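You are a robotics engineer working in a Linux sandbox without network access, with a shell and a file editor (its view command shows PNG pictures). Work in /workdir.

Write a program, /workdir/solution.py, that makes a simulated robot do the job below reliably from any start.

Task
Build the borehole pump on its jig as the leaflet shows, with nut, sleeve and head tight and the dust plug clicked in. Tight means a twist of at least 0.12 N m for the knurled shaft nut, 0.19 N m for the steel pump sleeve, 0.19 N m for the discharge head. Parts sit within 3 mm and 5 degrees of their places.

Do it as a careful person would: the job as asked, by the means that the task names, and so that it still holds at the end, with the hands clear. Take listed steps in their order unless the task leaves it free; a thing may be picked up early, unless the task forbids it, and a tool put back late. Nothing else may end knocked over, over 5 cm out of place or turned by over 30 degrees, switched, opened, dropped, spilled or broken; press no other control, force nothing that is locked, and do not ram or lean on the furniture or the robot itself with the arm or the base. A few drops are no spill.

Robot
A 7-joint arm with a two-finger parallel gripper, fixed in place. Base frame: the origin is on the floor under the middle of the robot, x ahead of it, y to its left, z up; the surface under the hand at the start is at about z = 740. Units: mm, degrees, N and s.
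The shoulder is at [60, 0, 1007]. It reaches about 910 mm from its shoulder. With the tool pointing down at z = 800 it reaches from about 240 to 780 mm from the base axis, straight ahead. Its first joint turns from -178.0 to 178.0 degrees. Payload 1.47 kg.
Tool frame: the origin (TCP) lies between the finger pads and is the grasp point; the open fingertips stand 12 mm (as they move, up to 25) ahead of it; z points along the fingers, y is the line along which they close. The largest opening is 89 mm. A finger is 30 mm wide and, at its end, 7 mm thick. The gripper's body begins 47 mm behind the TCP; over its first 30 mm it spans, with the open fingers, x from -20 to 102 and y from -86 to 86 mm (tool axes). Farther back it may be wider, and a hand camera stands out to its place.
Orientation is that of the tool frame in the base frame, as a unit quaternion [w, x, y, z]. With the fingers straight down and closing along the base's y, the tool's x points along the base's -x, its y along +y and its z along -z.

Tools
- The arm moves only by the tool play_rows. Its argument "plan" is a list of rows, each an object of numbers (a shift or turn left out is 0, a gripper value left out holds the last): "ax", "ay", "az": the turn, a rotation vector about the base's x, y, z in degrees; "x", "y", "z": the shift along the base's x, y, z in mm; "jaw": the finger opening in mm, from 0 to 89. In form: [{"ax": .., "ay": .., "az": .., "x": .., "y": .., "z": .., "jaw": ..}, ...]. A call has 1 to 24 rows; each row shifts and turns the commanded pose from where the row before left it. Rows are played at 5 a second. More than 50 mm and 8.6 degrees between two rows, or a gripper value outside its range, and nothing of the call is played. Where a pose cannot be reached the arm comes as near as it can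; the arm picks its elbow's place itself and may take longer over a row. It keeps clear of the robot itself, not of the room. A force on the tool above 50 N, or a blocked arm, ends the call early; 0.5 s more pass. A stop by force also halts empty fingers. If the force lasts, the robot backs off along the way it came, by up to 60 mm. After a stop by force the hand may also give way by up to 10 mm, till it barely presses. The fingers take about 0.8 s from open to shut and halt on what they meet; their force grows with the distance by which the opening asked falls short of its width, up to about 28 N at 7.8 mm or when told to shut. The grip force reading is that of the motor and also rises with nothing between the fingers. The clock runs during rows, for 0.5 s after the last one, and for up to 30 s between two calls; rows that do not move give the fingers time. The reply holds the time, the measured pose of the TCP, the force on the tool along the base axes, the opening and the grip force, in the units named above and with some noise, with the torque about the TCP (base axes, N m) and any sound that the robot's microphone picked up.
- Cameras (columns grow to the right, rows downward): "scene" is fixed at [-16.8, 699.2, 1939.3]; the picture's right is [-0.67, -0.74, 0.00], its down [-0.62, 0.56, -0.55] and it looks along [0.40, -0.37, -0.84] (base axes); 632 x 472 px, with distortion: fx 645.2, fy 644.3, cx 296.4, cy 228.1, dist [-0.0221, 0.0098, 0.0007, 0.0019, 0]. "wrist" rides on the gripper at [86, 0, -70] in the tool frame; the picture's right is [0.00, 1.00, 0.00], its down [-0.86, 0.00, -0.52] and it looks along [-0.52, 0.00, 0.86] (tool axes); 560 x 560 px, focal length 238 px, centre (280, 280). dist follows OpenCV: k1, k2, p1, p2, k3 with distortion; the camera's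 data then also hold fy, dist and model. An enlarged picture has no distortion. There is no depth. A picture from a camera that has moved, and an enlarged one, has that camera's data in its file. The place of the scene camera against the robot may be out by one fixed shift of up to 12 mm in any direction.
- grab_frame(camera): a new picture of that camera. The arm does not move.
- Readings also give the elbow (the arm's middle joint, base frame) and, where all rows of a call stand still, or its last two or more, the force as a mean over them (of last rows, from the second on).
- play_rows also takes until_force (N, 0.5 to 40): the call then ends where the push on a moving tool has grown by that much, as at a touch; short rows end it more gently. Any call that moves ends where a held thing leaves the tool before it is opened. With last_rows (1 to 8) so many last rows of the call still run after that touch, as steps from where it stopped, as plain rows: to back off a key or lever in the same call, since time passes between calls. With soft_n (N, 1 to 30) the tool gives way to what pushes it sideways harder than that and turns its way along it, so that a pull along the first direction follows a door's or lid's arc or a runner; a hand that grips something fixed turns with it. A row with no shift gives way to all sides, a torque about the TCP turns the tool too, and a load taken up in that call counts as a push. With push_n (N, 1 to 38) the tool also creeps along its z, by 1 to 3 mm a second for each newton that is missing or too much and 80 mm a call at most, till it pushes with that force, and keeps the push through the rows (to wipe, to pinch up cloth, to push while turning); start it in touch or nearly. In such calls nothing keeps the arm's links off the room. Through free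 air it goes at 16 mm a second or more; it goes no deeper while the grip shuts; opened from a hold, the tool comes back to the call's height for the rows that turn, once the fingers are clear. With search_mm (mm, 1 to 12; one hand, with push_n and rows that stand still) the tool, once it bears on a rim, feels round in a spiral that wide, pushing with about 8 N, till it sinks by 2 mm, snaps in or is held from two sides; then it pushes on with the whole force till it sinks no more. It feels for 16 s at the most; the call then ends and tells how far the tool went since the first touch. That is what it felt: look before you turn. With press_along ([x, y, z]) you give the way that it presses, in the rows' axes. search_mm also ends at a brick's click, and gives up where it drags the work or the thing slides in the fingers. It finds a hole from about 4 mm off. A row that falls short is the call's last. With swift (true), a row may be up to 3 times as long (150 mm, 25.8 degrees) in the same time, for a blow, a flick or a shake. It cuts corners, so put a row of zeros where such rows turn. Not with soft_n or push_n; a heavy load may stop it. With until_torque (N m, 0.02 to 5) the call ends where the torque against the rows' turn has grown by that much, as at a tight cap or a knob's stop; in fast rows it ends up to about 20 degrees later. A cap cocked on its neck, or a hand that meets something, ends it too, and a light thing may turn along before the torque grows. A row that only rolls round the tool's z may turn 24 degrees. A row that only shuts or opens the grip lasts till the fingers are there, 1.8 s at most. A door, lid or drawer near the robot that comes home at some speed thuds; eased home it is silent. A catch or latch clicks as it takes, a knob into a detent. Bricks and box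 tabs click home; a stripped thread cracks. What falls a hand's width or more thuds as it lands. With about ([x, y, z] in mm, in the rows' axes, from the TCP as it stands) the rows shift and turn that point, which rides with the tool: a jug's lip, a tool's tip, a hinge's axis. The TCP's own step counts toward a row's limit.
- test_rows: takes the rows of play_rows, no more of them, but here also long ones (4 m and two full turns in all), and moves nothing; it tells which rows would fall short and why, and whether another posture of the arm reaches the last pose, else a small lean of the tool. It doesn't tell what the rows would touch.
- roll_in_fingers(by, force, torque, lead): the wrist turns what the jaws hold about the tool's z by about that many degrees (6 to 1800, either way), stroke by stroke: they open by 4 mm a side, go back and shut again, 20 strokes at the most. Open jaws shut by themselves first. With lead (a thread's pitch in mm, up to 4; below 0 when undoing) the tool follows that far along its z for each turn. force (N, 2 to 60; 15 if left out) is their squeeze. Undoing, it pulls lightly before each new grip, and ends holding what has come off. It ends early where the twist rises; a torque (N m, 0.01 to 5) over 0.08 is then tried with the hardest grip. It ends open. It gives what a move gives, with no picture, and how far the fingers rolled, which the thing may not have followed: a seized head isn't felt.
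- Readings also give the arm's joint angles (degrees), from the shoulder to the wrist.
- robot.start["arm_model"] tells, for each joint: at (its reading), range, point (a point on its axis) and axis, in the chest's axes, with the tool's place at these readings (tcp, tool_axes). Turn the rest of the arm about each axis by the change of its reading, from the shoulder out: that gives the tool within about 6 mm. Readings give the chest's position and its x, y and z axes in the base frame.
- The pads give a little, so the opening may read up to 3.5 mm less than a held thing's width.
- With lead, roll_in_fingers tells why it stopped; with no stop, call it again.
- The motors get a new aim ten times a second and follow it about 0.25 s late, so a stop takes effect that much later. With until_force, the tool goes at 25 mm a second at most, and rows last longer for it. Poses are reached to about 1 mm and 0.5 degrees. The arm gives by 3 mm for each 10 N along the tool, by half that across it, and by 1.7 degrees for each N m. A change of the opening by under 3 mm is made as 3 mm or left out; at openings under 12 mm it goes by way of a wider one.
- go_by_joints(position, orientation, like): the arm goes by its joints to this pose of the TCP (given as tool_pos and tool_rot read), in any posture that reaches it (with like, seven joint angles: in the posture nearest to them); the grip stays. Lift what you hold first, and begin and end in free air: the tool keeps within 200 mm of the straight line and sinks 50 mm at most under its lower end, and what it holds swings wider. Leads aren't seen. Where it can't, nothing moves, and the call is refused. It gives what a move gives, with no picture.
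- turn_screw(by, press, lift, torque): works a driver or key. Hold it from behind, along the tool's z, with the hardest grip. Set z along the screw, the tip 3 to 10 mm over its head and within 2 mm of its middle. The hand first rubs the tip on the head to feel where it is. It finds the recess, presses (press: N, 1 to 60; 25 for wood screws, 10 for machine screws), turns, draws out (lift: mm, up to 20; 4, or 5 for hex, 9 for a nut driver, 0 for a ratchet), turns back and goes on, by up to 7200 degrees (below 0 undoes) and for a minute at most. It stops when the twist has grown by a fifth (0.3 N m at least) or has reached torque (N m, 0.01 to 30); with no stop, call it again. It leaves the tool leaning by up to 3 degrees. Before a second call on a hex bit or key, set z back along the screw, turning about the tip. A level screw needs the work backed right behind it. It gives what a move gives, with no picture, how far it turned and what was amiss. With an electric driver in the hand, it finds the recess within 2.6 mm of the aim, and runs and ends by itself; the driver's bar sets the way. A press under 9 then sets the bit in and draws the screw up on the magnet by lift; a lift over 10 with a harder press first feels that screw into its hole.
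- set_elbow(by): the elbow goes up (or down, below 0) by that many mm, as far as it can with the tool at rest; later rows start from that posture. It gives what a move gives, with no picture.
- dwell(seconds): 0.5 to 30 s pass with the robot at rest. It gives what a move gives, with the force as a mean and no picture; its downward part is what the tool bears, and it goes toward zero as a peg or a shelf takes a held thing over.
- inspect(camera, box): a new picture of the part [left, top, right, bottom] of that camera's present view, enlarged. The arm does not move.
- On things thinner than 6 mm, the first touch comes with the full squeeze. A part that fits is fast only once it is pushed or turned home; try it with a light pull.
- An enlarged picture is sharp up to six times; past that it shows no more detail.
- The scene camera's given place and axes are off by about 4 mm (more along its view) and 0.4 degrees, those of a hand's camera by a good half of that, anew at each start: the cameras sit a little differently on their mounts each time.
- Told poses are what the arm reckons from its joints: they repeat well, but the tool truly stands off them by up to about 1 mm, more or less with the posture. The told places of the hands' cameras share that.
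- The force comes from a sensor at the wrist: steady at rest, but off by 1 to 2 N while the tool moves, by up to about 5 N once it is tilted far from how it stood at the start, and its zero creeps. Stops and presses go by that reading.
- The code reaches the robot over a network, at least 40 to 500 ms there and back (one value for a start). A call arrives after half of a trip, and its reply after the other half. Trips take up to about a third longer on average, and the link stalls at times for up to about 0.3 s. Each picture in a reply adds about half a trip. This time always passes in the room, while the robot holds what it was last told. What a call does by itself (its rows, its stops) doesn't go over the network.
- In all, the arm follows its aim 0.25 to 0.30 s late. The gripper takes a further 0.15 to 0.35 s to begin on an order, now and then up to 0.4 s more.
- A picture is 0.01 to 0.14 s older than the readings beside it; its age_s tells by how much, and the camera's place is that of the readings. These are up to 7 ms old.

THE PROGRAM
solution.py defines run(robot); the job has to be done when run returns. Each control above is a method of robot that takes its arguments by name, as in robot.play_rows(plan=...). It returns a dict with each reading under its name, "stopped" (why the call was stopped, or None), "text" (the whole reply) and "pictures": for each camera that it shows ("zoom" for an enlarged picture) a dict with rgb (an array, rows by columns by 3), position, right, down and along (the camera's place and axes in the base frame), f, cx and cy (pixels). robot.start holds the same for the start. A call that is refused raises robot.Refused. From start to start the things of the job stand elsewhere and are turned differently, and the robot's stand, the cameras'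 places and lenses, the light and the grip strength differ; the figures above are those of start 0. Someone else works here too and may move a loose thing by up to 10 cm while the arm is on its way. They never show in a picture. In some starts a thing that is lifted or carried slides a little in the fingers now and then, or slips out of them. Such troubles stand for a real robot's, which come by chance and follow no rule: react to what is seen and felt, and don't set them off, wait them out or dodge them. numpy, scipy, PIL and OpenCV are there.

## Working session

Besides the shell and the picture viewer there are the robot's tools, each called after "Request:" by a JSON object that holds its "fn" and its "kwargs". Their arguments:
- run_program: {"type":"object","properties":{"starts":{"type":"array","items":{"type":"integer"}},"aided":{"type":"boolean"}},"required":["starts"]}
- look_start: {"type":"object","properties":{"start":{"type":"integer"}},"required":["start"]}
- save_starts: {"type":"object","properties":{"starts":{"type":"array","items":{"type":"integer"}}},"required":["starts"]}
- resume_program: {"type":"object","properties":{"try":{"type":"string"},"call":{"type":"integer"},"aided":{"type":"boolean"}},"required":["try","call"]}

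Start 0 reads:
t: 0.0
tool_pos: [476.5, 241.5, 1117.3]
tool_rot: [0.001, 0.0, 1.0, 0.0]
ft_force: [0.0, 0.0, 0.0]
wrist_torque: [0.0, 0.0, 0.0]
gripper_width: 88.9
grasp_force: 0.0
joint angles: [25.3, 1.5, 4.9, 90.5, -0.1, 87.9, -149.8]
elbow: [111.7, 30.0, 1299.0]
chest position: [0.0, -0.1, 1006.9]
chest axes: [[1.0, 0.0, 0.0], [0.0, 1.0, 0.0], [0.0, 0.0, 1.0]]
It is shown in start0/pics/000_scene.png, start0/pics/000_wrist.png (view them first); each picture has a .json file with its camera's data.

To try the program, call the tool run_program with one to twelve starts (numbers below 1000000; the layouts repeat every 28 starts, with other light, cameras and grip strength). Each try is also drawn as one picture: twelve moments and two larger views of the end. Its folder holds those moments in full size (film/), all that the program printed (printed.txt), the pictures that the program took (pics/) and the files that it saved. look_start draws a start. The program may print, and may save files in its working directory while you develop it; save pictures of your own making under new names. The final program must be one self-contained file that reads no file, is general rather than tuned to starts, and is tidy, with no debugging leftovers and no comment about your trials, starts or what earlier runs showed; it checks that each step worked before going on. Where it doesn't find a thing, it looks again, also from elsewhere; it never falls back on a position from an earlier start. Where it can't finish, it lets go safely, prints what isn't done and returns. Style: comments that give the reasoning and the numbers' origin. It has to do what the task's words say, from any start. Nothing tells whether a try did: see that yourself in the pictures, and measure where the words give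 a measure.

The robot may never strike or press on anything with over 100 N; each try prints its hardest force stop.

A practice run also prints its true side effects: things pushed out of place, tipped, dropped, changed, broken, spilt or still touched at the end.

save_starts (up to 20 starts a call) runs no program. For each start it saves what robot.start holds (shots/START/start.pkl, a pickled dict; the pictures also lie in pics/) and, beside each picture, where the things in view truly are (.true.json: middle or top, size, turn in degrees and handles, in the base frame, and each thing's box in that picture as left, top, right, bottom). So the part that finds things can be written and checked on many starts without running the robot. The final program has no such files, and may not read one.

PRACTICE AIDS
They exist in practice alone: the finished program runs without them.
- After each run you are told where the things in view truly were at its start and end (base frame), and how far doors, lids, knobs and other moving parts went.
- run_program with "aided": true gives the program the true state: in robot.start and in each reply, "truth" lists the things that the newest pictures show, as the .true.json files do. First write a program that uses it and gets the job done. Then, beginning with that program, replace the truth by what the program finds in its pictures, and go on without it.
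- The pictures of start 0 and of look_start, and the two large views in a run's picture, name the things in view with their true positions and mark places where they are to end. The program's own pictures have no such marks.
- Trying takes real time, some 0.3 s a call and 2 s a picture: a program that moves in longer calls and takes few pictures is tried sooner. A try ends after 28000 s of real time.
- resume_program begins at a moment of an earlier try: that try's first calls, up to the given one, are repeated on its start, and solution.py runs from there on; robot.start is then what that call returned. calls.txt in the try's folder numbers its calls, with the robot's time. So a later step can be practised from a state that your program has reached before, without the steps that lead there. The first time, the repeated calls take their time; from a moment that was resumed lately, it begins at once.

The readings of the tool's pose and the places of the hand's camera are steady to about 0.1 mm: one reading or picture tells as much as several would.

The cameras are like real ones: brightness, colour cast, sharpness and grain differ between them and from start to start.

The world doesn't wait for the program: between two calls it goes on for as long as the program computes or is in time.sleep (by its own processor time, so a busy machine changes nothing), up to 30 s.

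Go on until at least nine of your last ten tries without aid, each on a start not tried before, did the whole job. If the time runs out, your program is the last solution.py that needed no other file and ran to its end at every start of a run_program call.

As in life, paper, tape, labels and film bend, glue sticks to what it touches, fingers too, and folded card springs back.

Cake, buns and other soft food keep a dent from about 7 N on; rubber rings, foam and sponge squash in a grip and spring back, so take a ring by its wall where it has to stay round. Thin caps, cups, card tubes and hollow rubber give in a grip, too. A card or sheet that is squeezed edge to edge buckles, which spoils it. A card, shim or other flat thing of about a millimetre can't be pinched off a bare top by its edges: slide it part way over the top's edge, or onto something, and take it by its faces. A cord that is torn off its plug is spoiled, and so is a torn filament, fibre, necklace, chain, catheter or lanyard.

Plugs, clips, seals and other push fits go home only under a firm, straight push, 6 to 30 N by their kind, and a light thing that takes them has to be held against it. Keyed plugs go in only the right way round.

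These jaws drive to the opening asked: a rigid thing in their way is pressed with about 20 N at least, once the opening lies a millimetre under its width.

```bash
cd /workdir; ls -laR . | head -50; cat start0/pics/*.json; nproc; free -g; python3 -V; python3 -c "import cv2, scipy, numpy; print(cv2.__version__, scipy.__version__, numpy.__version__)"; pip list 2>/dev/null
```

```text
.:
total 16
drwxr-xr-x  4 agent agent 4096 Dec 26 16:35 .
drwxr-xr-x 22 root  root  4096 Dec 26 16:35 ..
drwxr-xr-x  2 agent agent 4096 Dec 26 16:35 pics
drwxr-xr-x  3 agent agent 4096 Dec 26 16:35 start0

./pics:
total 8
drwxr-xr-x 2 agent agent 4096 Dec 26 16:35 .
drwxr-xr-x 4 agent agent 4096 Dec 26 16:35 ..

./start0:
total 12
drwxr-xr-x 3 agent agent 4096 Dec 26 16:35 .
drwxr-xr-x 4 agent agent 4096 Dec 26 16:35 ..
drwxr-xr-x 2 agent agent 4096 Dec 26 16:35 pics

./start0/pics:
total 952
drwxr-xr-x 2 agent agent   4096 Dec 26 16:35 .
drwxr-xr-x 3 agent agent   4096 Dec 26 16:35 ..
-rw-r--r-- 1 agent agent    272 Jan  1  1970 000_scene.json
-rw-r--r-- 1 agent agent 490644 Jan  1  1970 000_scene.png
-rw-r--r-- 1 agent agent    191 Jan  1  1970 000_wrist.json
-rw-r--r-- 1 agent agent 463747 Jan  1  1970 000_wrist.png
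{"position": [-16.8, 699.2, 1939.3], "right": [-0.6749, -0.7379, 0.0], "down": [-0.6171, 0.5644, -0.5483], "along": [0.4046, -0.37, -0.8363], "f": 645.2, "cx": 296.4, "cy": 228.1, "fy": 644.3, "dist": [-0.0221, 0.0098, 0.0007, 0.0019, 0], "model": "radial", "age_s": 0.02}{"position": [391.4, 241.0, 1187.0], "right": [-0.0019, 1.0, 0.0017], "down": [0.8554, 0.0008, 0.518], "along": [0.518, 0.0024, -0.8554], "f": 238.4, "cx": 280.0, "cy": 280.0, "age_s": 0.054}2
               total        used        free      shared  buff/cache   available
Mem:               3           0           3           0           0           3
Swap:              0           0           0
Python 3.13.15
4.12.0 1.16.1 2.3.5
```

View /workdir/start0/pics/000_scene.png

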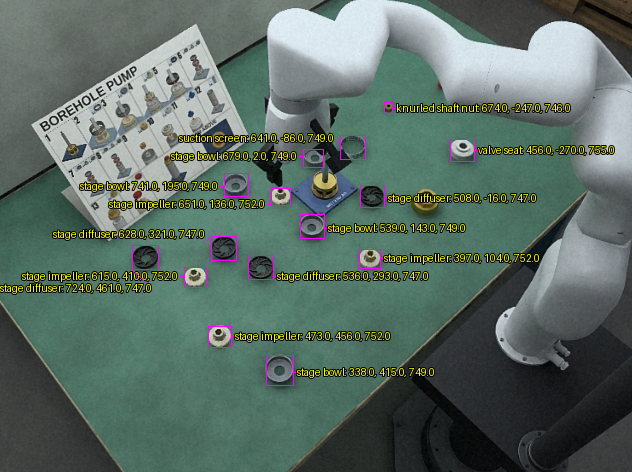

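View /workdir/start0/pics/000_wrist.png

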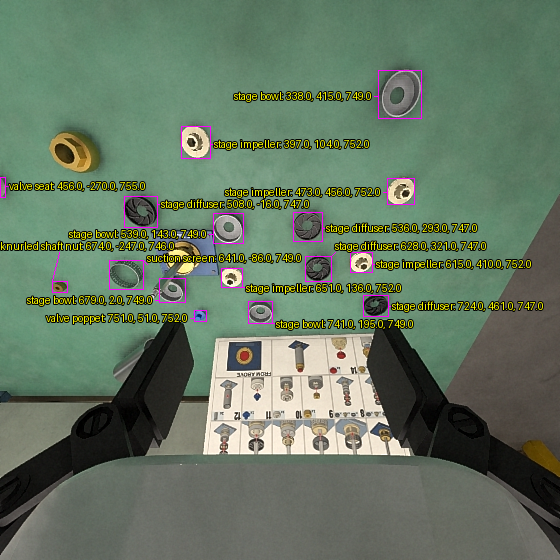

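Request:
{"fn": "save_starts", "kwargs": {"starts": [0,1,2,3,4,5,6,7,8,9,10,11,12,13]}}

```text
shots/0: start.pkl, pics/000_scene.true.json, pics/000_wrist.true.json
shots/1: start.pkl, pics/000_scene.true.json, pics/000_wrist.true.json
shots/2: start.pkl, pics/000_scene.true.json, pics/000_wrist.true.json
shots/3: start.pkl, pics/000_scene.true.json, pics/000_wrist.true.json
shots/4: start.pkl, pics/000_scene.true.json, pics/000_wrist.true.json
shots/5: start.pkl, pics/000_scene.true.json, pics/000_wrist.true.json
shots/6: start.pkl, pics/000_scene.true.json, pics/000_wrist.true.json
shots/7: start.pkl, pics/000_scene.true.json, pics/000_wrist.true.json
shots/8: start.pkl, pics/000_scene.true.json, pics/000_wrist.true.json
shots/9: start.pkl, pics/000_scene.true.json, pics/000_wrist.true.json
shots/10: start.pkl, pics/000_scene.true.json, pics/000_wrist.true.json
shots/11: start.pkl, pics/000_scene.true.json, pics/000_wrist.true.json
shots/12: start.pkl, pics/000_scene.true.json, pics/000_wrist.true.json
shots/13: start.pkl, pics/000_scene.true.json, pics/000_wrist.true.json
```

```bash
cd /workdir; ls -R shots | head -40; cat shots/0/pics/*.true.json | head -150
```

```text
shots:
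0
1
10
11
12
13
2
3
4
5
6
7
8
9

shots/0:
pics
start.pkl

shots/0/pics:
000_scene.json
000_scene.png
000_scene.true.json
000_wrist.json
000_wrist.png
000_wrist.true.json

shots/1:
pics
start.pkl

shots/1/pics:
000_scene.json
000_scene.png
000_scene.true.json
000_wrist.json
000_wrist.png
000_wrist.true.json

{"time_s": 0.0, "things": [{"name": "suction screen", "centre": [641.0, -86.0, 749.0], "size": [60.0, 60.0, 18.0], "yaw": 12.0, "tilt": 0, "foot_top_z": [740.0, 758.0], "box": [340, 135, 365, 159]}, {"name": "stage bowl", "centre": [539.0, 143.0, 749.0], "size": [54.0, 54.0, 19.0], "yaw": 110.0, "tilt": 0, "foot_top_z": [740.0, 759.0], "box": [300, 214, 324, 238]}, {"name": "stage impeller", "centre": [651.0, 136.0, 752.0], "size": [44.0, 44.0, 25.0], "yaw": 145.0, "tilt": 0, "foot_top_z": [740.0, 765.0], "box": [271, 188, 290, 205]}, {"name": "stage diffuser", "centre": [536.0, 293.0, 747.0], "size": [54.0, 54.0, 14.0], "yaw": -172.0, "tilt": 0, "foot_top_z": [740.0, 754.0], "box": [248, 255, 273, 279]}, {"name": "stage bowl", "centre": [679.0, 2.0, 749.0], "size": [54.0, 54.0, 19.0], "yaw": 63.0, "tilt": 0, "foot_top_z": [740.0, 759.0], "box": [303, 149, 323, 167]}, {"name": "stage impeller", "centre": [397.0, 104.0, 752.0], "size": [44.0, 44.0, 25.0], "yaw": 120.0, "tilt": 0, "foot_top_z": [740.0, 765.0], "box": [359, 249, 380, 268]}, {"name": "stage diffuser", "centre": [508.0, -16.0, 747.0], "size": [54.0, 54.0, 14.0], "yaw": 105.0, "tilt": 0, "foot_top_z": [740.0, 754.0], "box": [360, 185, 384, 207]}, {"name": "stage bowl", "centre": [741.0, 195.0, 749.0], "size": [54.0, 54.0, 19.0], "yaw": 15.0, "tilt": 0, "foot_top_z": [740.0, 759.0], "box": [224, 173, 248, 196]}, {"name": "stage impeller", "centre": [615.0, 410.0, 752.0], "size": [44.0, 44.0, 25.0], "yaw": 96.0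, "tilt": 0, "foot_top_z": [740.0, 765.0], "box": [184, 267, 206, 287]}, {"name": "stage diffuser", "centre": [628.0, 321.0, 747.0], "size": [54.0, 54.0, 14.0], "yaw": -120.0, "tilt": 0, "foot_top_z": [740.0, 754.0], "box": [211, 236, 236, 260]}, {"name": "stage bowl", "centre": [338.0, 415.0, 749.0], "size": [54.0, 54.0, 19.0], "yaw": -48.0, "tilt": 0, "foot_top_z": [740.0, 759.0], "box": [266, 355, 293, 385]}, {"name": "stage impeller", "centre": [473.0, 456.0, 752.0], "size": [44.0, 44.0, 25.0], "yaw": 129.0, "tilt": 0, "foot_top_z": [740.0, 765.0], "box": [208, 326, 231, 347]}, {"name": "stage diffuser", "centre": [724.0, 461.0, 747.0], "size": [54.0, 54.0, 14.0], "yaw": 170.0, "tilt": 0, "foot_top_z": [740.0, 754.0], "box": [132, 245, 158, 269]}, {"name": "valve seat", "centre": [456.0, -270.0, 755.0], "size": [54.0, 54.0, 29.0], "yaw": -155.0, "tilt": 0, "foot_top_z": [740.0, 769.0], "box": [450, 139, 474, 161]}, {"name": "valve poppet", "centre": [751.0, 51.0, 752.0], "size": [28.0, 28.0, 24.0], "yaw": 150.0, "tilt": 0, "foot_top_z": [740.0, 764.0]}, {"name": "knurled shaft nut", "centre": [674.0, -247.0, 746.0], "size": [22.0, 22.0, 12.0], "yaw": -115.0, "tilt": 0, "foot_top_z": [740.0, 752.0], "box": [384, 102, 392, 113]}]}{"time_s": 0.0, "things": [{"name": "suction screen", "centre": [641.0, -86.0, 749.0], "size": [60.0, 60.0, 18.0], "yaw": 12.0, "tilt": 0, "foot_top_z": [740.0, 758.0], "box": [109, 260, 143, 289]}, {"name": "stage bowl", "centre": [539.0, 143.0, 749.0], "size": [54.0, 54.0, 19.0], "yaw": 110.0, "tilt": 0, "foot_top_z": [740.0, 759.0], "box": [213, 213, 243, 243]}, {"name": "stage impeller", "centre": [651.0, 136.0, 752.0], "size": [44.0, 44.0, 25.0], "yaw": 145.0, "tilt": 0, "foot_top_z": [740.0, 765.0], "box": [221, 268, 242, 287]}, {"name":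 "stage diffuser", "centre": [536.0, 293.0, 747.0], "size": [54.0, 54.0, 14.0], "yaw": -172.0, "tilt": 0, "foot_top_z": [740.0, 754.0], "box": [293, 212, 322, 241]}, {"name": "stage bowl", "centre": [679.0, 2.0, 749.0], "size": [54.0, 54.0, 19.0], "yaw": 63.0, "tilt": 0, "foot_top_z": [740.0, 759.0], "box": [159, 278, 185, 302]}, {"name": "stage impeller", "centre": [397.0, 104.0, 752.0], "size": [44.0, 44.0, 25.0], "yaw": 120.0, "tilt": 0, "foot_top_z": [740.0, 765.0], "box": [181, 126, 210, 158]}, {"name": "stage diffuser", "centre": [508.0, -16.0, 747.0], "size": [54.0, 54.0, 14.0], "yaw": 105.0, "tilt": 0, "foot_top_z": [740.0, 754.0], "box": [124, 196, 157, 227]}, {"name": "stage bowl", "centre": [741.0, 195.0, 749.0], "size": [54.0, 54.0, 19.0], "yaw": 15.0, "tilt": 0, "foot_top_z": [740.0, 759.0], "box": [248, 301, 272, 323]}, {"name": "stage impeller", "centre": [615.0, 410.0, 752.0], "size": [44.0, 44.0, 25.0], "yaw": 96.0, "tilt": 0, "foot_top_z": [740.0, 765.0], "box": [350, 252, 372, 272]}, {"name": "stage diffuser", "centre": [628.0, 321.0, 747.0], "size": [54.0, 54.0, 14.0], "yaw": -120.0, "tilt": 0, "foot_top_z": [740.0, 754.0], "box": [305, 256, 331, 281]}, {"name": "stage bowl", "centre": [338.0, 415.0, 749.0], "size": [54.0, 54.0, 19.0], "yaw": -48.0, "tilt": 0, "foot_top_z": [740.0, 759.0], "box": [378, 70, 421, 118]}, {"name": "stage impeller", "centre": [473.0, 456.0, 752.0], "size": [44.0, 44.0, 25.0], "yaw": 129.0, "tilt": 0, "foot_top_z": [740.0, 765.0], "box": [387, 178, 414, 204]}, {"name": "stage diffuser", "centre": [724.0, 461.0, 747.0], "size": [54.0, 54.0, 14.0], "yaw": 170.0, "tilt": 0, "foot_top_z": [740.0, 754.0], "box": [363, 295, 388, 316]}, {"name": "valve seat", "centre": [456.0, -270.0, 755.0], "size": [54.0, 54.0, 29.0], "yaw": -155.0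, "tilt": 0, "foot_top_z": [740.0, 769.0], "box": [0, 177, 5, 197]}, {"name": "valve poppet", "centre": [751.0, 51.0, 752.0], "size": [28.0, 28.0, 24.0], "yaw": 150.0, "tilt": 0, "foot_top_z": [740.0, 764.0], "box": [194, 310, 206, 321]}, {"name": "knurled shaft nut", "centre": [674.0, -247.0, 746.0], "size": [22.0, 22.0, 12.0], "yaw": -115.0, "tilt": 0, "foot_top_z": [740.0, 752.0], "box": [52, 281, 67, 292]}]}
```

```bash
cd /workdir; cat > mont.py <<'E'
import sys, cv2, numpy as np
def mont(files, out, cols=3, scale=1.0):
    ims=[cv2.imread(f) if isinstance(f,str) else f for f in files]
    ims=[cv2.resize(i,None,fx=scale,fy=scale,interpolation=cv2.INTER_AREA if scale<1 else cv2.INTER_CUBIC) for i in ims]
    h=max(i.shape[0] for i in ims); w=max(i.shape[1] for i in ims)
    rows=(len(ims)+cols-1)//cols
    M=np.zeros((rows*h,cols*w,3),np.uint8)
    for k,i in enumerate(ims):
        M[k//cols*h:k//cols*h+i.shape[0],k%cols*w:k%cols*w+i.shape[1]]=i
    cv2.imwrite(out,M)
if __name__=='__main__':
    mont(sys.argv[4:],sys.argv[1],int(sys.argv[2]),float(sys.argv[3]))
E
python3 mont.py /tmp/a.png 3 1 shots/{0,1,2,3,4,5}/pics/000_scene.png
python3 - <<'E'
import pickle
s=pickle.load(open('/workdir/shots/0/start.pkl','rb'))
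for k,v in s.items():
    if k=='pictures':
        for c,p in v.items(): print(c,{a:(b if a!='rgb' else b.shape) for a,b in p.items()})
    else: print(k,v)
E
```

```text
stopped None
text t: 0.0
tool_pos: [476.5, 241.5, 1117.3]
tool_rot: [0.001, 0.0, 1.0, 0.0]
ft_force: [0.0, 0.0, 0.0]
wrist_torque: [0.0, 0.0, 0.0]
gripper_width: 88.9
grasp_force: 0.0
joint angles: [25.3, 1.5, 4.9, 90.5, -0.1, 87.9, -149.8]
elbow: [111.7, 30.0, 1299.0]
chest position: [0.0, -0.1, 1006.9]
chest axes: [[1.0, 0.0, 0.0], [0.0, 1.0, 0.0], [0.0, 0.0, 1.0]]
t 0.0
tool_pos [476.5, 241.5, 1117.3]
tool_rot [0.001, 0.0, 1.0, 0.0]
ft_force [0.0, 0.0, 0.0]
wrist_torque [0.0, 0.0, 0.0]
gripper_width 88.9
grasp_force 0.0
joint angles [25.3, 1.5, 4.9, 90.5, -0.1, 87.9, -149.8]
elbow [111.7, 30.0, 1299.0]
chest position [0.0, -0.1, 1006.9]
chest axes [[1.0, 0.0, 0.0], [0.0, 1.0, 0.0], [0.0, 0.0, 1.0]]
scene {'position': array([ -16.8,  699.2, 1939.3]), 'right': array([-0.6749, -0.7379,  0.    ]), 'down': array([-0.6171,  0.5644, -0.5483]), 'along': array([ 0.4046, -0.37  , -0.8363]), 'f': 645.2, 'cx': 296.4, 'cy': 228.1, 'fy': 644.3, 'dist': array([-0.0221,  0.0098,  0.0007,  0.0019,  0.    ]), 'model': 'radial', 'age_s': 0.02, 'rgb': (472, 632, 3)}
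wrist {'position': array([ 391.4,  241. , 1187. ]), 'right': array([-0.0019,  1.    ,  0.0017]), 'down': array([8.554e-01, 8.000e-04, 5.180e-01]), 'along': array([ 0.518 ,  0.0024, -0.8554]), 'f': 238.4, 'cx': 280.0, 'cy': 280.0, 'age_s': 0.054, 'rgb': (560, 560, 3)}
arm_model {'at': [25.34, 1.51, 4.86, 90.5, -0.13, 87.91, -149.85], 'range': [[-175.0, 175.0], [-116.0, 118.0], [-175.0, 175.0], [-3.0, 181.0], [-175.0, 175.0], [-95.0, 178.0], [-175.0, 175.0]], 'point': [[60.0, 0.0, 0.0], [60.0, 0.0, 0.0], [67.0, 3.3, 292.9], [112.3, 29.7, 291.5], [410.6, 203.1, 357.0], [410.6, 203.1, 357.0], [476.4, 241.4, 260.1]], 'axis': [[0.0, 0.0, 1.0], [-0.428, 0.9038, 0.0], [0.0238, 0.0112, 0.9997], [-0.503, 0.8643, 0.0022], [0.8637, 0.5027, -0.0349], [-0.503, 0.8643, 0.0], [0.0013, 0.0008, -1.0]], 'slides': [False, False, False, False, False, False, False], 'tcp': [476.6, 241.5, 110.3], 'tool_axes': [[-1.0, -0.0008, -0.0013], [-0.0008, 1.0, 0.0008], [0.0013, 0.0008, -1.0]]}
```

View /tmp/a.png

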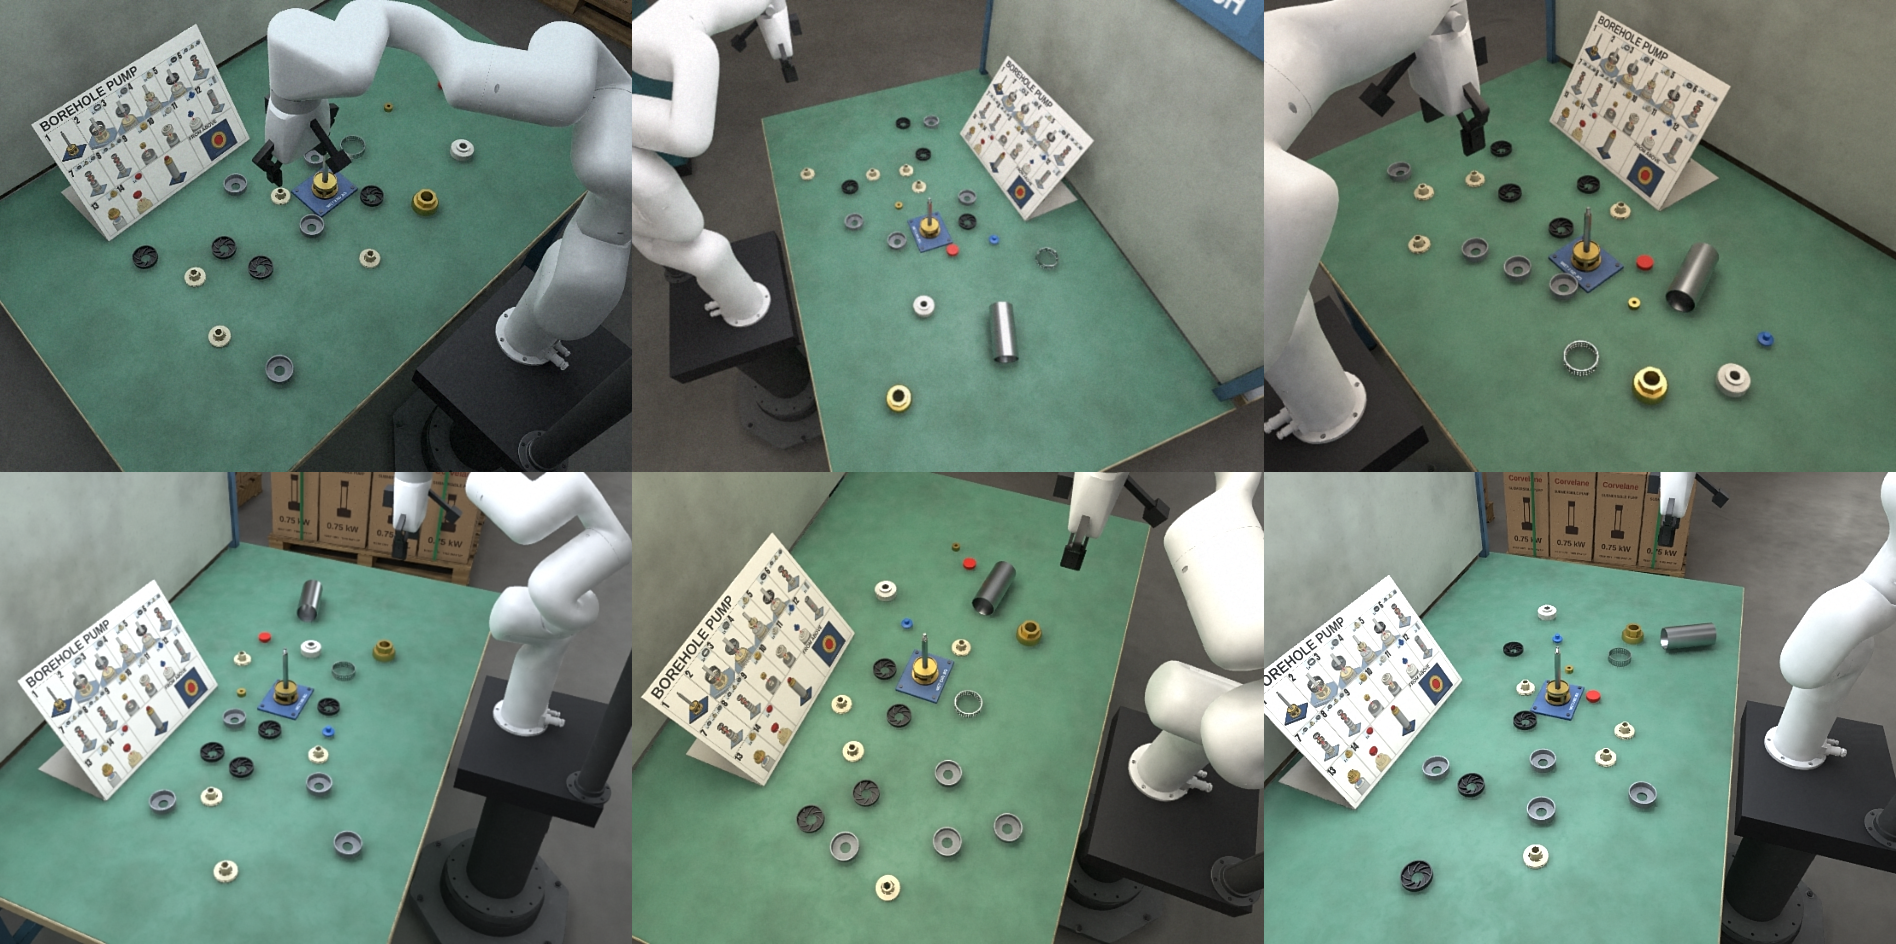

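```bash
cd /workdir; cat > solution.py <<'E'
import numpy as np
def run(robot):
    print(robot.start.get('truth'))
    r=robot.inspect(camera='scene', box=[300,0,500,200])
    print(r['text']); print({k:v for k,v in r['pictures']['zoom'].items() if k!='rgb'}, r['pictures']['zoom']['rgb'].shape)
    r=robot.inspect(camera='scene', box=[310,10,410,110])
    r=robot.inspect(camera='scene', box=[370,40,470,140])
    r=robot.inspect(camera='scene', box=[285,70,385,170])
    r=robot.inspect(camera='scene', box=[340,110,440,210])
    r=robot.inspect(camera='scene', box=[270,195,370,295])
E
python3 - <<'E'
import json
for s in range(14):
    d={}
    for c in ('scene','wrist'):
        for t in json.load(open(f'/workdir/shots/{s}/pics/000_{c}.true.json'))['things']:
            d[(t['name'],tuple(t.get('centre',t.get('top',[]))))]=t
    if s<3:
        for t in d.values(): print({k:v for k,v in t.items() if k!='box'})
    print(s,len(d), sorted(set(k[0] for k in d)))
E
```

```text
{'name': 'suction screen', 'centre': [641.0, -86.0, 749.0], 'size': [60.0, 60.0, 18.0], 'yaw': 12.0, 'tilt': 0, 'foot_top_z': [740.0, 758.0]}
{'name': 'stage bowl', 'centre': [539.0, 143.0, 749.0], 'size': [54.0, 54.0, 19.0], 'yaw': 110.0, 'tilt': 0, 'foot_top_z': [740.0, 759.0]}
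{'name': 'stage impeller', 'centre': [651.0, 136.0, 752.0], 'size': [44.0, 44.0, 25.0], 'yaw': 145.0, 'tilt': 0, 'foot_top_z': [740.0, 765.0]}
{'name': 'stage diffuser', 'centre': [536.0, 293.0, 747.0], 'size': [54.0, 54.0, 14.0], 'yaw': -172.0, 'tilt': 0, 'foot_top_z': [740.0, 754.0]}
{'name': 'stage bowl', 'centre': [679.0, 2.0, 749.0], 'size': [54.0, 54.0, 19.0], 'yaw': 63.0, 'tilt': 0, 'foot_top_z': [740.0, 759.0]}
{'name': 'stage impeller', 'centre': [397.0, 104.0, 752.0], 'size': [44.0, 44.0, 25.0], 'yaw': 120.0, 'tilt': 0, 'foot_top_z': [740.0, 765.0]}
{'name': 'stage diffuser', 'centre': [508.0, -16.0, 747.0], 'size': [54.0, 54.0, 14.0], 'yaw': 105.0, 'tilt': 0, 'foot_top_z': [740.0, 754.0]}
{'name': 'stage bowl', 'centre': [741.0, 195.0, 749.0], 'size': [54.0, 54.0, 19.0], 'yaw': 15.0, 'tilt': 0, 'foot_top_z': [740.0, 759.0]}
{'name': 'stage impeller', 'centre': [615.0, 410.0, 752.0], 'size': [44.0, 44.0, 25.0], 'yaw': 96.0, 'tilt': 0, 'foot_top_z': [740.0, 765.0]}
{'name': 'stage diffuser', 'centre': [628.0, 321.0, 747.0], 'size': [54.0, 54.0, 14.0], 'yaw': -120.0, 'tilt': 0, 'foot_top_z': [740.0, 754.0]}
{'name': 'stage bowl', 'centre': [338.0, 415.0, 749.0], 'size': [54.0, 54.0, 19.0], 'yaw': -48.0, 'tilt': 0, 'foot_top_z': [740.0, 759.0]}
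{'name': 'stage impeller', 'centre': [473.0, 456.0, 752.0], 'size': [44.0, 44.0, 25.0], 'yaw': 129.0, 'tilt': 0, 'foot_top_z': [740.0, 765.0]}
{'name': 'stage diffuser', 'centre': [724.0, 461.0, 747.0], 'size': [54.0, 54.0, 14.0], 'yaw': 170.0, 'tilt': 0, 'foot_top_z': [740.0, 754.0]}
{'name': 'valve seat', 'centre': [456.0, -270.0, 755.0], 'size': [54.0, 54.0, 29.0], 'yaw': -155.0, 'tilt': 0, 'foot_top_z': [740.0, 769.0]}
{'name': 'valve poppet', 'centre': [751.0, 51.0, 752.0], 'size': [28.0, 28.0, 24.0], 'yaw': 150.0, 'tilt': 0, 'foot_top_z': [740.0, 764.0]}
{'name': 'knurled shaft nut', 'centre': [674.0, -247.0, 746.0], 'size': [22.0, 22.0, 12.0], 'yaw': -115.0, 'tilt': 0, 'foot_top_z': [740.0, 752.0]}
0 16 ['knurled shaft nut', 'stage bowl', 'stage diffuser', 'stage impeller', 'suction screen', 'valve poppet', 'valve seat']
{'name': 'suction screen', 'centre': [870.0, -152.0, 749.0], 'size': [60.0, 60.0, 18.0], 'yaw': -10.0, 'tilt': 0, 'foot_top_z': [740.0, 758.0]}
{'name': 'stage bowl', 'centre': [494.0, 46.0, 749.0], 'size': [54.0, 54.0, 19.0], 'yaw': 113.0, 'tilt': 0, 'foot_top_z': [740.0, 759.0]}
{'name': 'stage impeller', 'centre': [607.0, 304.0, 752.0], 'size': [44.0, 44.0, 25.0], 'yaw': -60.0, 'tilt': 0, 'foot_top_z': [740.0, 765.0]}
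{'name': 'stage diffuser', 'centre': [712.0, 42.0, 747.0], 'size': [54.0, 54.0, 14.0], 'yaw': -23.0, 'tilt': 0, 'foot_top_z': [740.0, 754.0]}
{'name': 'stage bowl', 'centre': [746.0, 125.0, 749.0], 'size': [54.0, 54.0, 19.0], 'yaw': -178.0, 'tilt': 0, 'foot_top_z': [740.0, 759.0]}
{'name': 'stage impeller', 'centre': [499.0, 325.0, 752.0], 'size': [44.0, 44.0, 25.0], 'yaw': 25.0, 'tilt': 0, 'foot_top_z': [740.0, 765.0]}
{'name': 'stage diffuser', 'centre': [416.0, 296.0, 747.0], 'size': [54.0, 54.0, 14.0], 'yaw': 69.0, 'tilt': 0, 'foot_top_z': [740.0, 754.0]}
{'name': 'stage bowl', 'centre': [763.0, 491.0, 749.0], 'size': [54.0, 54.0, 19.0], 'yaw': -118.0, 'tilt': 0, 'foot_top_z': [740.0, 759.0]}
{'name': 'stage impeller', 'centre': [298.0, 403.0, 752.0], 'size': [44.0, 44.0, 25.0], 'yaw': -46.0, 'tilt': 0, 'foot_top_z': [740.0, 765.0]}
{'name': 'stage diffuser', 'centre': [683.0, 351.0, 747.0], 'size': [54.0, 54.0, 14.0], 'yaw': 94.0, 'tilt': 0, 'foot_top_z': [740.0, 754.0]}
{'name': 'stage bowl', 'centre': [395.0, 155.0, 749.0], 'size': [54.0, 54.0, 19.0], 'yaw': 62.0, 'tilt': 0, 'foot_top_z': [740.0, 759.0]}
{'name': 'stage impeller', 'centre': [623.0, 223.0, 752.0], 'size': [44.0, 44.0, 25.0], 'yaw': 23.0, 'tilt': 0, 'foot_top_z': [740.0, 765.0]}
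{'name': 'stage diffuser', 'centre': [667.0, 524.0, 747.0], 'size': [54.0, 54.0, 14.0], 'yaw': -123.0, 'tilt': 0, 'foot_top_z': [740.0, 754.0]}
{'name': 'valve seat', 'centre': [498.0, -171.0, 755.0], 'size': [54.0, 54.0, 29.0], 'yaw': -136.0, 'tilt': 0, 'foot_top_z': [740.0, 769.0]}
{'name': 'valve poppet', 'centre': [758.0, -44.0, 752.0], 'size': [28.0, 28.0, 24.0], 'yaw': -73.0, 'tilt': 0, 'foot_top_z': [740.0, 764.0]}
{'name': 'knurled shaft nut', 'centre': [539.0, 171.0, 746.0], 'size': [22.0, 22.0, 12.0], 'yaw': 82.0, 'tilt': 0, 'foot_top_z': [740.0, 752.0]}
1 16 ['knurled shaft nut', 'stage bowl', 'stage diffuser', 'stage impeller', 'suction screen', 'valve poppet', 'valve seat']
{'name': 'suction screen', 'centre': [436.0, -210.0, 749.0], 'size': [60.0, 60.0, 18.0], 'yaw': -39.0, 'tilt': 0, 'foot_top_z': [740.0, 758.0]}
{'name': 'stage bowl', 'centre': [517.0, -71.0, 749.0], 'size': [54.0, 54.0, 19.0], 'yaw': 144.0, 'tilt': 0, 'foot_top_z': [740.0, 759.0]}
{'name': 'stage impeller', 'centre': [753.0, 9.0, 752.0], 'size': [44.0, 44.0, 25.0], 'yaw': 134.0, 'tilt': 0, 'foot_top_z': [740.0, 765.0]}
{'name': 'stage diffuser', 'centre': [603.0, 213.0, 747.0], 'size': [54.0, 54.0, 14.0], 'yaw': 169.0, 'tilt': 0, 'foot_top_z': [740.0, 754.0]}
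{'name': 'stage bowl', 'centre': [477.0, 23.0, 749.0], 'size': [54.0, 54.0, 19.0], 'yaw': -27.0, 'tilt': 0, 'foot_top_z': [740.0, 759.0]}
{'name': 'stage impeller', 'centre': [572.0, 308.0, 752.0], 'size': [44.0, 44.0, 25.0], 'yaw': -68.0, 'tilt': 0, 'foot_top_z': [740.0, 765.0]}
{'name': 'stage diffuser', 'centre': [618.0, 53.0, 747.0], 'size': [54.0, 54.0, 14.0], 'yaw': 101.0, 'tilt': 0, 'foot_top_z': [740.0, 754.0]}
{'name': 'stage bowl', 'centre': [450.0, 443.0, 749.0], 'size': [54.0, 54.0, 19.0], 'yaw': -63.0, 'tilt': 0, 'foot_top_z': [740.0, 759.0]}
{'name': 'stage impeller', 'centre': [365.0, 214.0, 752.0], 'size': [44.0, 44.0, 25.0], 'yaw': 125.0, 'tilt': 0, 'foot_top_z': [740.0, 765.0]}
{'name': 'stage diffuser', 'centre': [757.0, 117.0, 747.0], 'size': [54.0, 54.0, 14.0], 'yaw': -96.0, 'tilt': 0, 'foot_top_z': [740.0, 754.0]}
{'name': 'stage bowl', 'centre': [442.0, 119.0, 749.0], 'size': [54.0, 54.0, 19.0], 'yaw': 103.0, 'tilt': 0, 'foot_top_z': [740.0, 759.0]}
{'name': 'stage impeller', 'centre': [457.0, 348.0, 752.0], 'size': [44.0, 44.0, 25.0], 'yaw': 135.0, 'tilt': 0, 'foot_top_z': [740.0, 765.0]}
{'name': 'stage diffuser', 'centre': [685.0, 357.0, 747.0], 'size': [54.0, 54.0, 14.0], 'yaw': 169.0, 'tilt': 0, 'foot_top_z': [740.0, 754.0]}
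{'name': 'valve seat', 'centre': [599.0, -410.0, 755.0], 'size': [54.0, 54.0, 29.0], 'yaw': 133.0, 'tilt': 0, 'foot_top_z': [740.0, 769.0]}
{'name': 'valve poppet', 'centre': [712.0, -398.0, 752.0], 'size': [28.0, 28.0, 24.0], 'yaw': -169.0, 'tilt': 0, 'foot_top_z': [740.0, 764.0]}
{'name': 'knurled shaft nut', 'centre': [592.0, -188.0, 746.0], 'size': [22.0, 22.0, 12.0], 'yaw': -10.0, 'tilt': 0, 'foot_top_z': [740.0, 752.0]}
2 16 ['knurled shaft nut', 'stage bowl', 'stage diffuser', 'stage impeller', 'suction screen', 'valve poppet', 'valve seat']
3 16 ['knurled shaft nut', 'stage bowl', 'stage diffuser', 'stage impeller', 'suction screen', 'valve poppet', 'valve seat']
4 16 ['knurled shaft nut', 'stage bowl', 'stage diffuser', 'stage impeller', 'suction screen', 'valve poppet', 'valve seat']
5 16 ['knurled shaft nut', 'stage bowl', 'stage diffuser', 'stage impeller', 'suction screen', 'valve poppet', 'valve seat']
6 16 ['knurled shaft nut', 'stage bowl', 'stage diffuser', 'stage impeller', 'suction screen', 'valve poppet', 'valve seat']
7 16 ['knurled shaft nut', 'stage bowl', 'stage diffuser', 'stage impeller', 'suction screen', 'valve poppet', 'valve seat']
8 16 ['knurled shaft nut', 'stage bowl', 'stage diffuser', 'stage impeller', 'suction screen', 'valve poppet', 'valve seat']
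9 16 ['knurled shaft nut', 'stage bowl', 'stage diffuser', 'stage impeller', 'suction screen', 'valve poppet', 'valve seat']
10 16 ['knurled shaft nut', 'stage bowl', 'stage diffuser', 'stage impeller', 'suction screen', 'valve poppet', 'valve seat']
11 16 ['knurled shaft nut', 'stage bowl', 'stage diffuser', 'stage impeller', 'suction screen', 'valve poppet', 'valve seat']
12 16 ['knurled shaft nut', 'stage bowl', 'stage diffuser', 'stage impeller', 'suction screen', 'valve poppet', 'valve seat']
13 16 ['knurled shaft nut', 'stage bowl', 'stage diffuser', 'stage impeller', 'suction screen', 'valve poppet', 'valve seat']
```

Request:
{"fn": "run_program", "kwargs": {"starts": [2], "aided": true}}

```text
start 2: the program ran to its end; ended at 2 s after 6 calls; force stops 0; side effects: none; picture: runs/002_start2/film.png
truly, at the start (base frame, mm): suction screen middle [436.0, -210.0, 749.0], turned -39.0 degrees; stage bowl middle [517.0, -71.0, 749.0], turned 144.0 degrees; stage impeller middle [753.0, 9.0, 752.0], turned 134.0 degrees; stage diffuser middle [603.0, 213.0, 747.0], turned 169.0 degrees; stage bowl middle [477.0, 23.0, 749.0], turned -27.0 degrees; stage impeller middle [572.0, 308.0, 752.0], turned -68.0 degrees; stage diffuser middle [618.0, 53.0, 747.0], turned 101.0 degrees; stage bowl middle [450.0, 443.0, 749.0], turned -63.0 degrees; stage impeller middle [365.0, 214.0, 752.0], turned 125.0 degrees; stage diffuser middle [757.0, 117.0, 747.0], turned -96.0 degrees; stage bowl middle [442.0, 119.0, 749.0], turned 103.0 degrees; stage impeller middle [457.0, 348.0, 752.0], turned 135.0 degrees; stage diffuser middle [685.0, 357.0, 747.0], turned 169.0 degrees; valve seat middle [599.0, -410.0, 755.0], turned 133.0 degrees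; valve poppet middle [712.0, -398.0, 752.0], turned -169.0 degrees; knurled shaft nut middle [592.0, -188.0, 746.0], turned -10.0 degrees
truly, at the end (base frame, mm): suction screen middle [436.0, -210.0, 749.0], turned -39.0 degrees; stage bowl middle [517.0, -71.0, 749.0], turned 144.0 degrees; stage impeller middle [753.0, 9.0, 752.0], turned 134.0 degrees; stage diffuser middle [603.0, 213.0, 747.0], turned 169.0 degrees; stage bowl middle [477.0, 23.0, 749.0], turned -27.0 degrees; stage impeller middle [572.0, 308.0, 752.0], turned -68.0 degrees; stage diffuser middle [618.0, 53.0, 747.0], turned 101.0 degrees; stage bowl middle [450.0, 443.0, 749.0], turned -63.0 degrees; stage impeller middle [365.0, 214.0, 752.0], turned 125.0 degrees; stage diffuser middle [757.0, 117.0, 747.0], turned -96.0 degrees; stage bowl middle [442.0, 119.0, 749.0], turned 103.0 degrees; stage impeller middle [457.0, 348.0, 752.0], turned 135.0 degrees; stage diffuser middle [685.0, 357.0, 747.0], turned 169.0 degrees; valve seat middle [599.0, -410.0, 755.0], turned 133.0 degrees; valve poppet middle [712.0, -398.0, 752.0], turned -169.0 degrees; knurled shaft nut middle [592.0, -188.0, 746.0], turned -10.0 degrees
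, 18.0], 'yaw': -39.0, 'tilt': 0, 'foot_top_z': [740.0, 758.0]}, {'name': 'stage bowl', 'centre': [517.0, -71.0, 749.0], 'size': [54.0, 54.0, 19.0], 'yaw': 144.0, 'tilt': 0, 'foot_top_z': [740.0, 759.0]}, {'name': 'stage impeller', 'centre': [753.0, 9.0, 752.0], 'size': [44.0, 44.0, 25.0], 'yaw': 134.0, 'tilt': 0, 'foot_top_z': [740.0, 765.0]}, {'name': 'stage diffuser', 'centre': [603.0, 213.0, 747.0], 'size': [54.0, 54.0, 14.0], 'yaw': 169.0, 'tilt': 0, 'foot_top_z': [740.0, 754.0]}, {'name': 'stage bowl', 'centre': [477.0, 23.0, 749.0], 'size': [54.0, 54.0, 19.0], 'yaw': -27.0, 'tilt': 0, 'foot_top_z': [740.0, 759.0]}, {'name': 'stage impeller', 'centre': [572.0, 308.0, 752.0], 'size': [44.0, 44.0, 25.0], 'yaw': -68.0, 'tilt': 0, 'foot_top_z': [740.0, 765.0]}, {'name': 'stage diffuser', 'centre': [618.0, 53.0, 747.0], 'size': [54.0, 54.0, 14.0], 'yaw': 101.0, 'tilt': 0, 'foot_top_z': [740.0, 754.0]}, {'name': 'stage bowl', 'centre': [450.0, 443.0, 749.0], 'size': [54.0, 54.0, 19.0], 'yaw': -63.0, 'tilt': 0, 'foot_top_z': [740.0, 759.0]}, {'name': 'stage impeller', 'centre': [365.0, 214.0, 752.0], 'size': [44.0, 44.0, 25.0], 'yaw': 125.0, 'tilt': 0, 'foot_top_z': [740.0, 765.0]}, {'name': 'stage diffuser', 'centre': [757.0, 117.0, 747.0], 'size': [54.0, 54.0, 14.0], 'yaw': -96.0, 'tilt': 0, 'foot_top_z': [740.0, 754.0]}, {'name': 'stage bowl', 'centre': [442.0, 119.0, 749.0], 'size': [54.0, 54.0, 19.0], 'yaw': 103.0, 'tilt': 0, 'foot_top_z': [740.0, 759.0]}, {'name': 'stage impeller', 'centre': [457.0, 348.0, 752.0], 'size': [44.0, 44.0, 25.0], 'yaw': 135.0, 'tilt': 0, 'foot_top_z': [740.0, 765.0]}, {'name': 'stage diffuser', 'centre': [685.0, 357.0, 747.0], 'size': [54.0, 54.0, 14.0], 'yaw': 169.0, 'tilt': 0, 'foot_top_z': [740.0, 754.0]}, {'name': 'valve seat', 'centre':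 [599.0, -410.0, 755.0], 'size': [54.0, 54.0, 29.0], 'yaw': 133.0, 'tilt': 0, 'foot_top_z': [740.0, 769.0]}, {'name': 'valve poppet', 'centre': [712.0, -398.0, 752.0], 'size': [28.0, 28.0, 24.0], 'yaw': -169.0, 'tilt': 0, 'foot_top_z': [740.0, 764.0]}, {'name': 'knurled shaft nut', 'centre': [592.0, -188.0, 746.0], 'size': [22.0, 22.0, 12.0], 'yaw': -10.0, 'tilt': 0, 'foot_top_z': [740.0, 752.0]}]
2.34 times; it has an f, cx and cy of its own
{'position': array([  81.4, -578.8, 1611.7]), 'right': array([ 0.7518, -0.6594,  0.    ]), 'down': array([-0.4718, -0.5379, -0.6987]), 'along': array([ 0.4607,  0.5252, -0.7155]), 'f': 1316.7, 'cx': 72.6, 'cy': 538.1, 'age_s': 0.035} (472, 632, 3)
```

```bash
cd /workdir; ls -R runs/002_start2; cat runs/002_start2/calls.txt; python3 mont.py /tmp/a.png 3 1 runs/002_start2/pics/*zoom*.png
```

```text
runs/002_start2:
calls.txt
film
film.png
pics
printed.txt
solution.py

runs/002_start2/film:
00_0s.png
01_0s.png
02_0s.png
03_0s.png
04_0s.png
05_0s.png
06_2s.png
07_2s.png
08_2s.png
09_2s.png
10_2s.png
11_2s.png

runs/002_start2/pics:
000_scene.json
000_scene.png
000_wrist.json
000_wrist.png
001_zoom.json
001_zoom.png
002_zoom.json
002_zoom.png
003_zoom.json
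003_zoom.png
004_zoom.json
004_zoom.png
005_zoom.json
005_zoom.png
006_zoom.json
006_zoom.png
1 0.1 s inspect
2 0.4 s inspect
3 0.7 s inspect
4 1.0 s inspect
5 1.2 s inspect
6 1.5 s inspect
```

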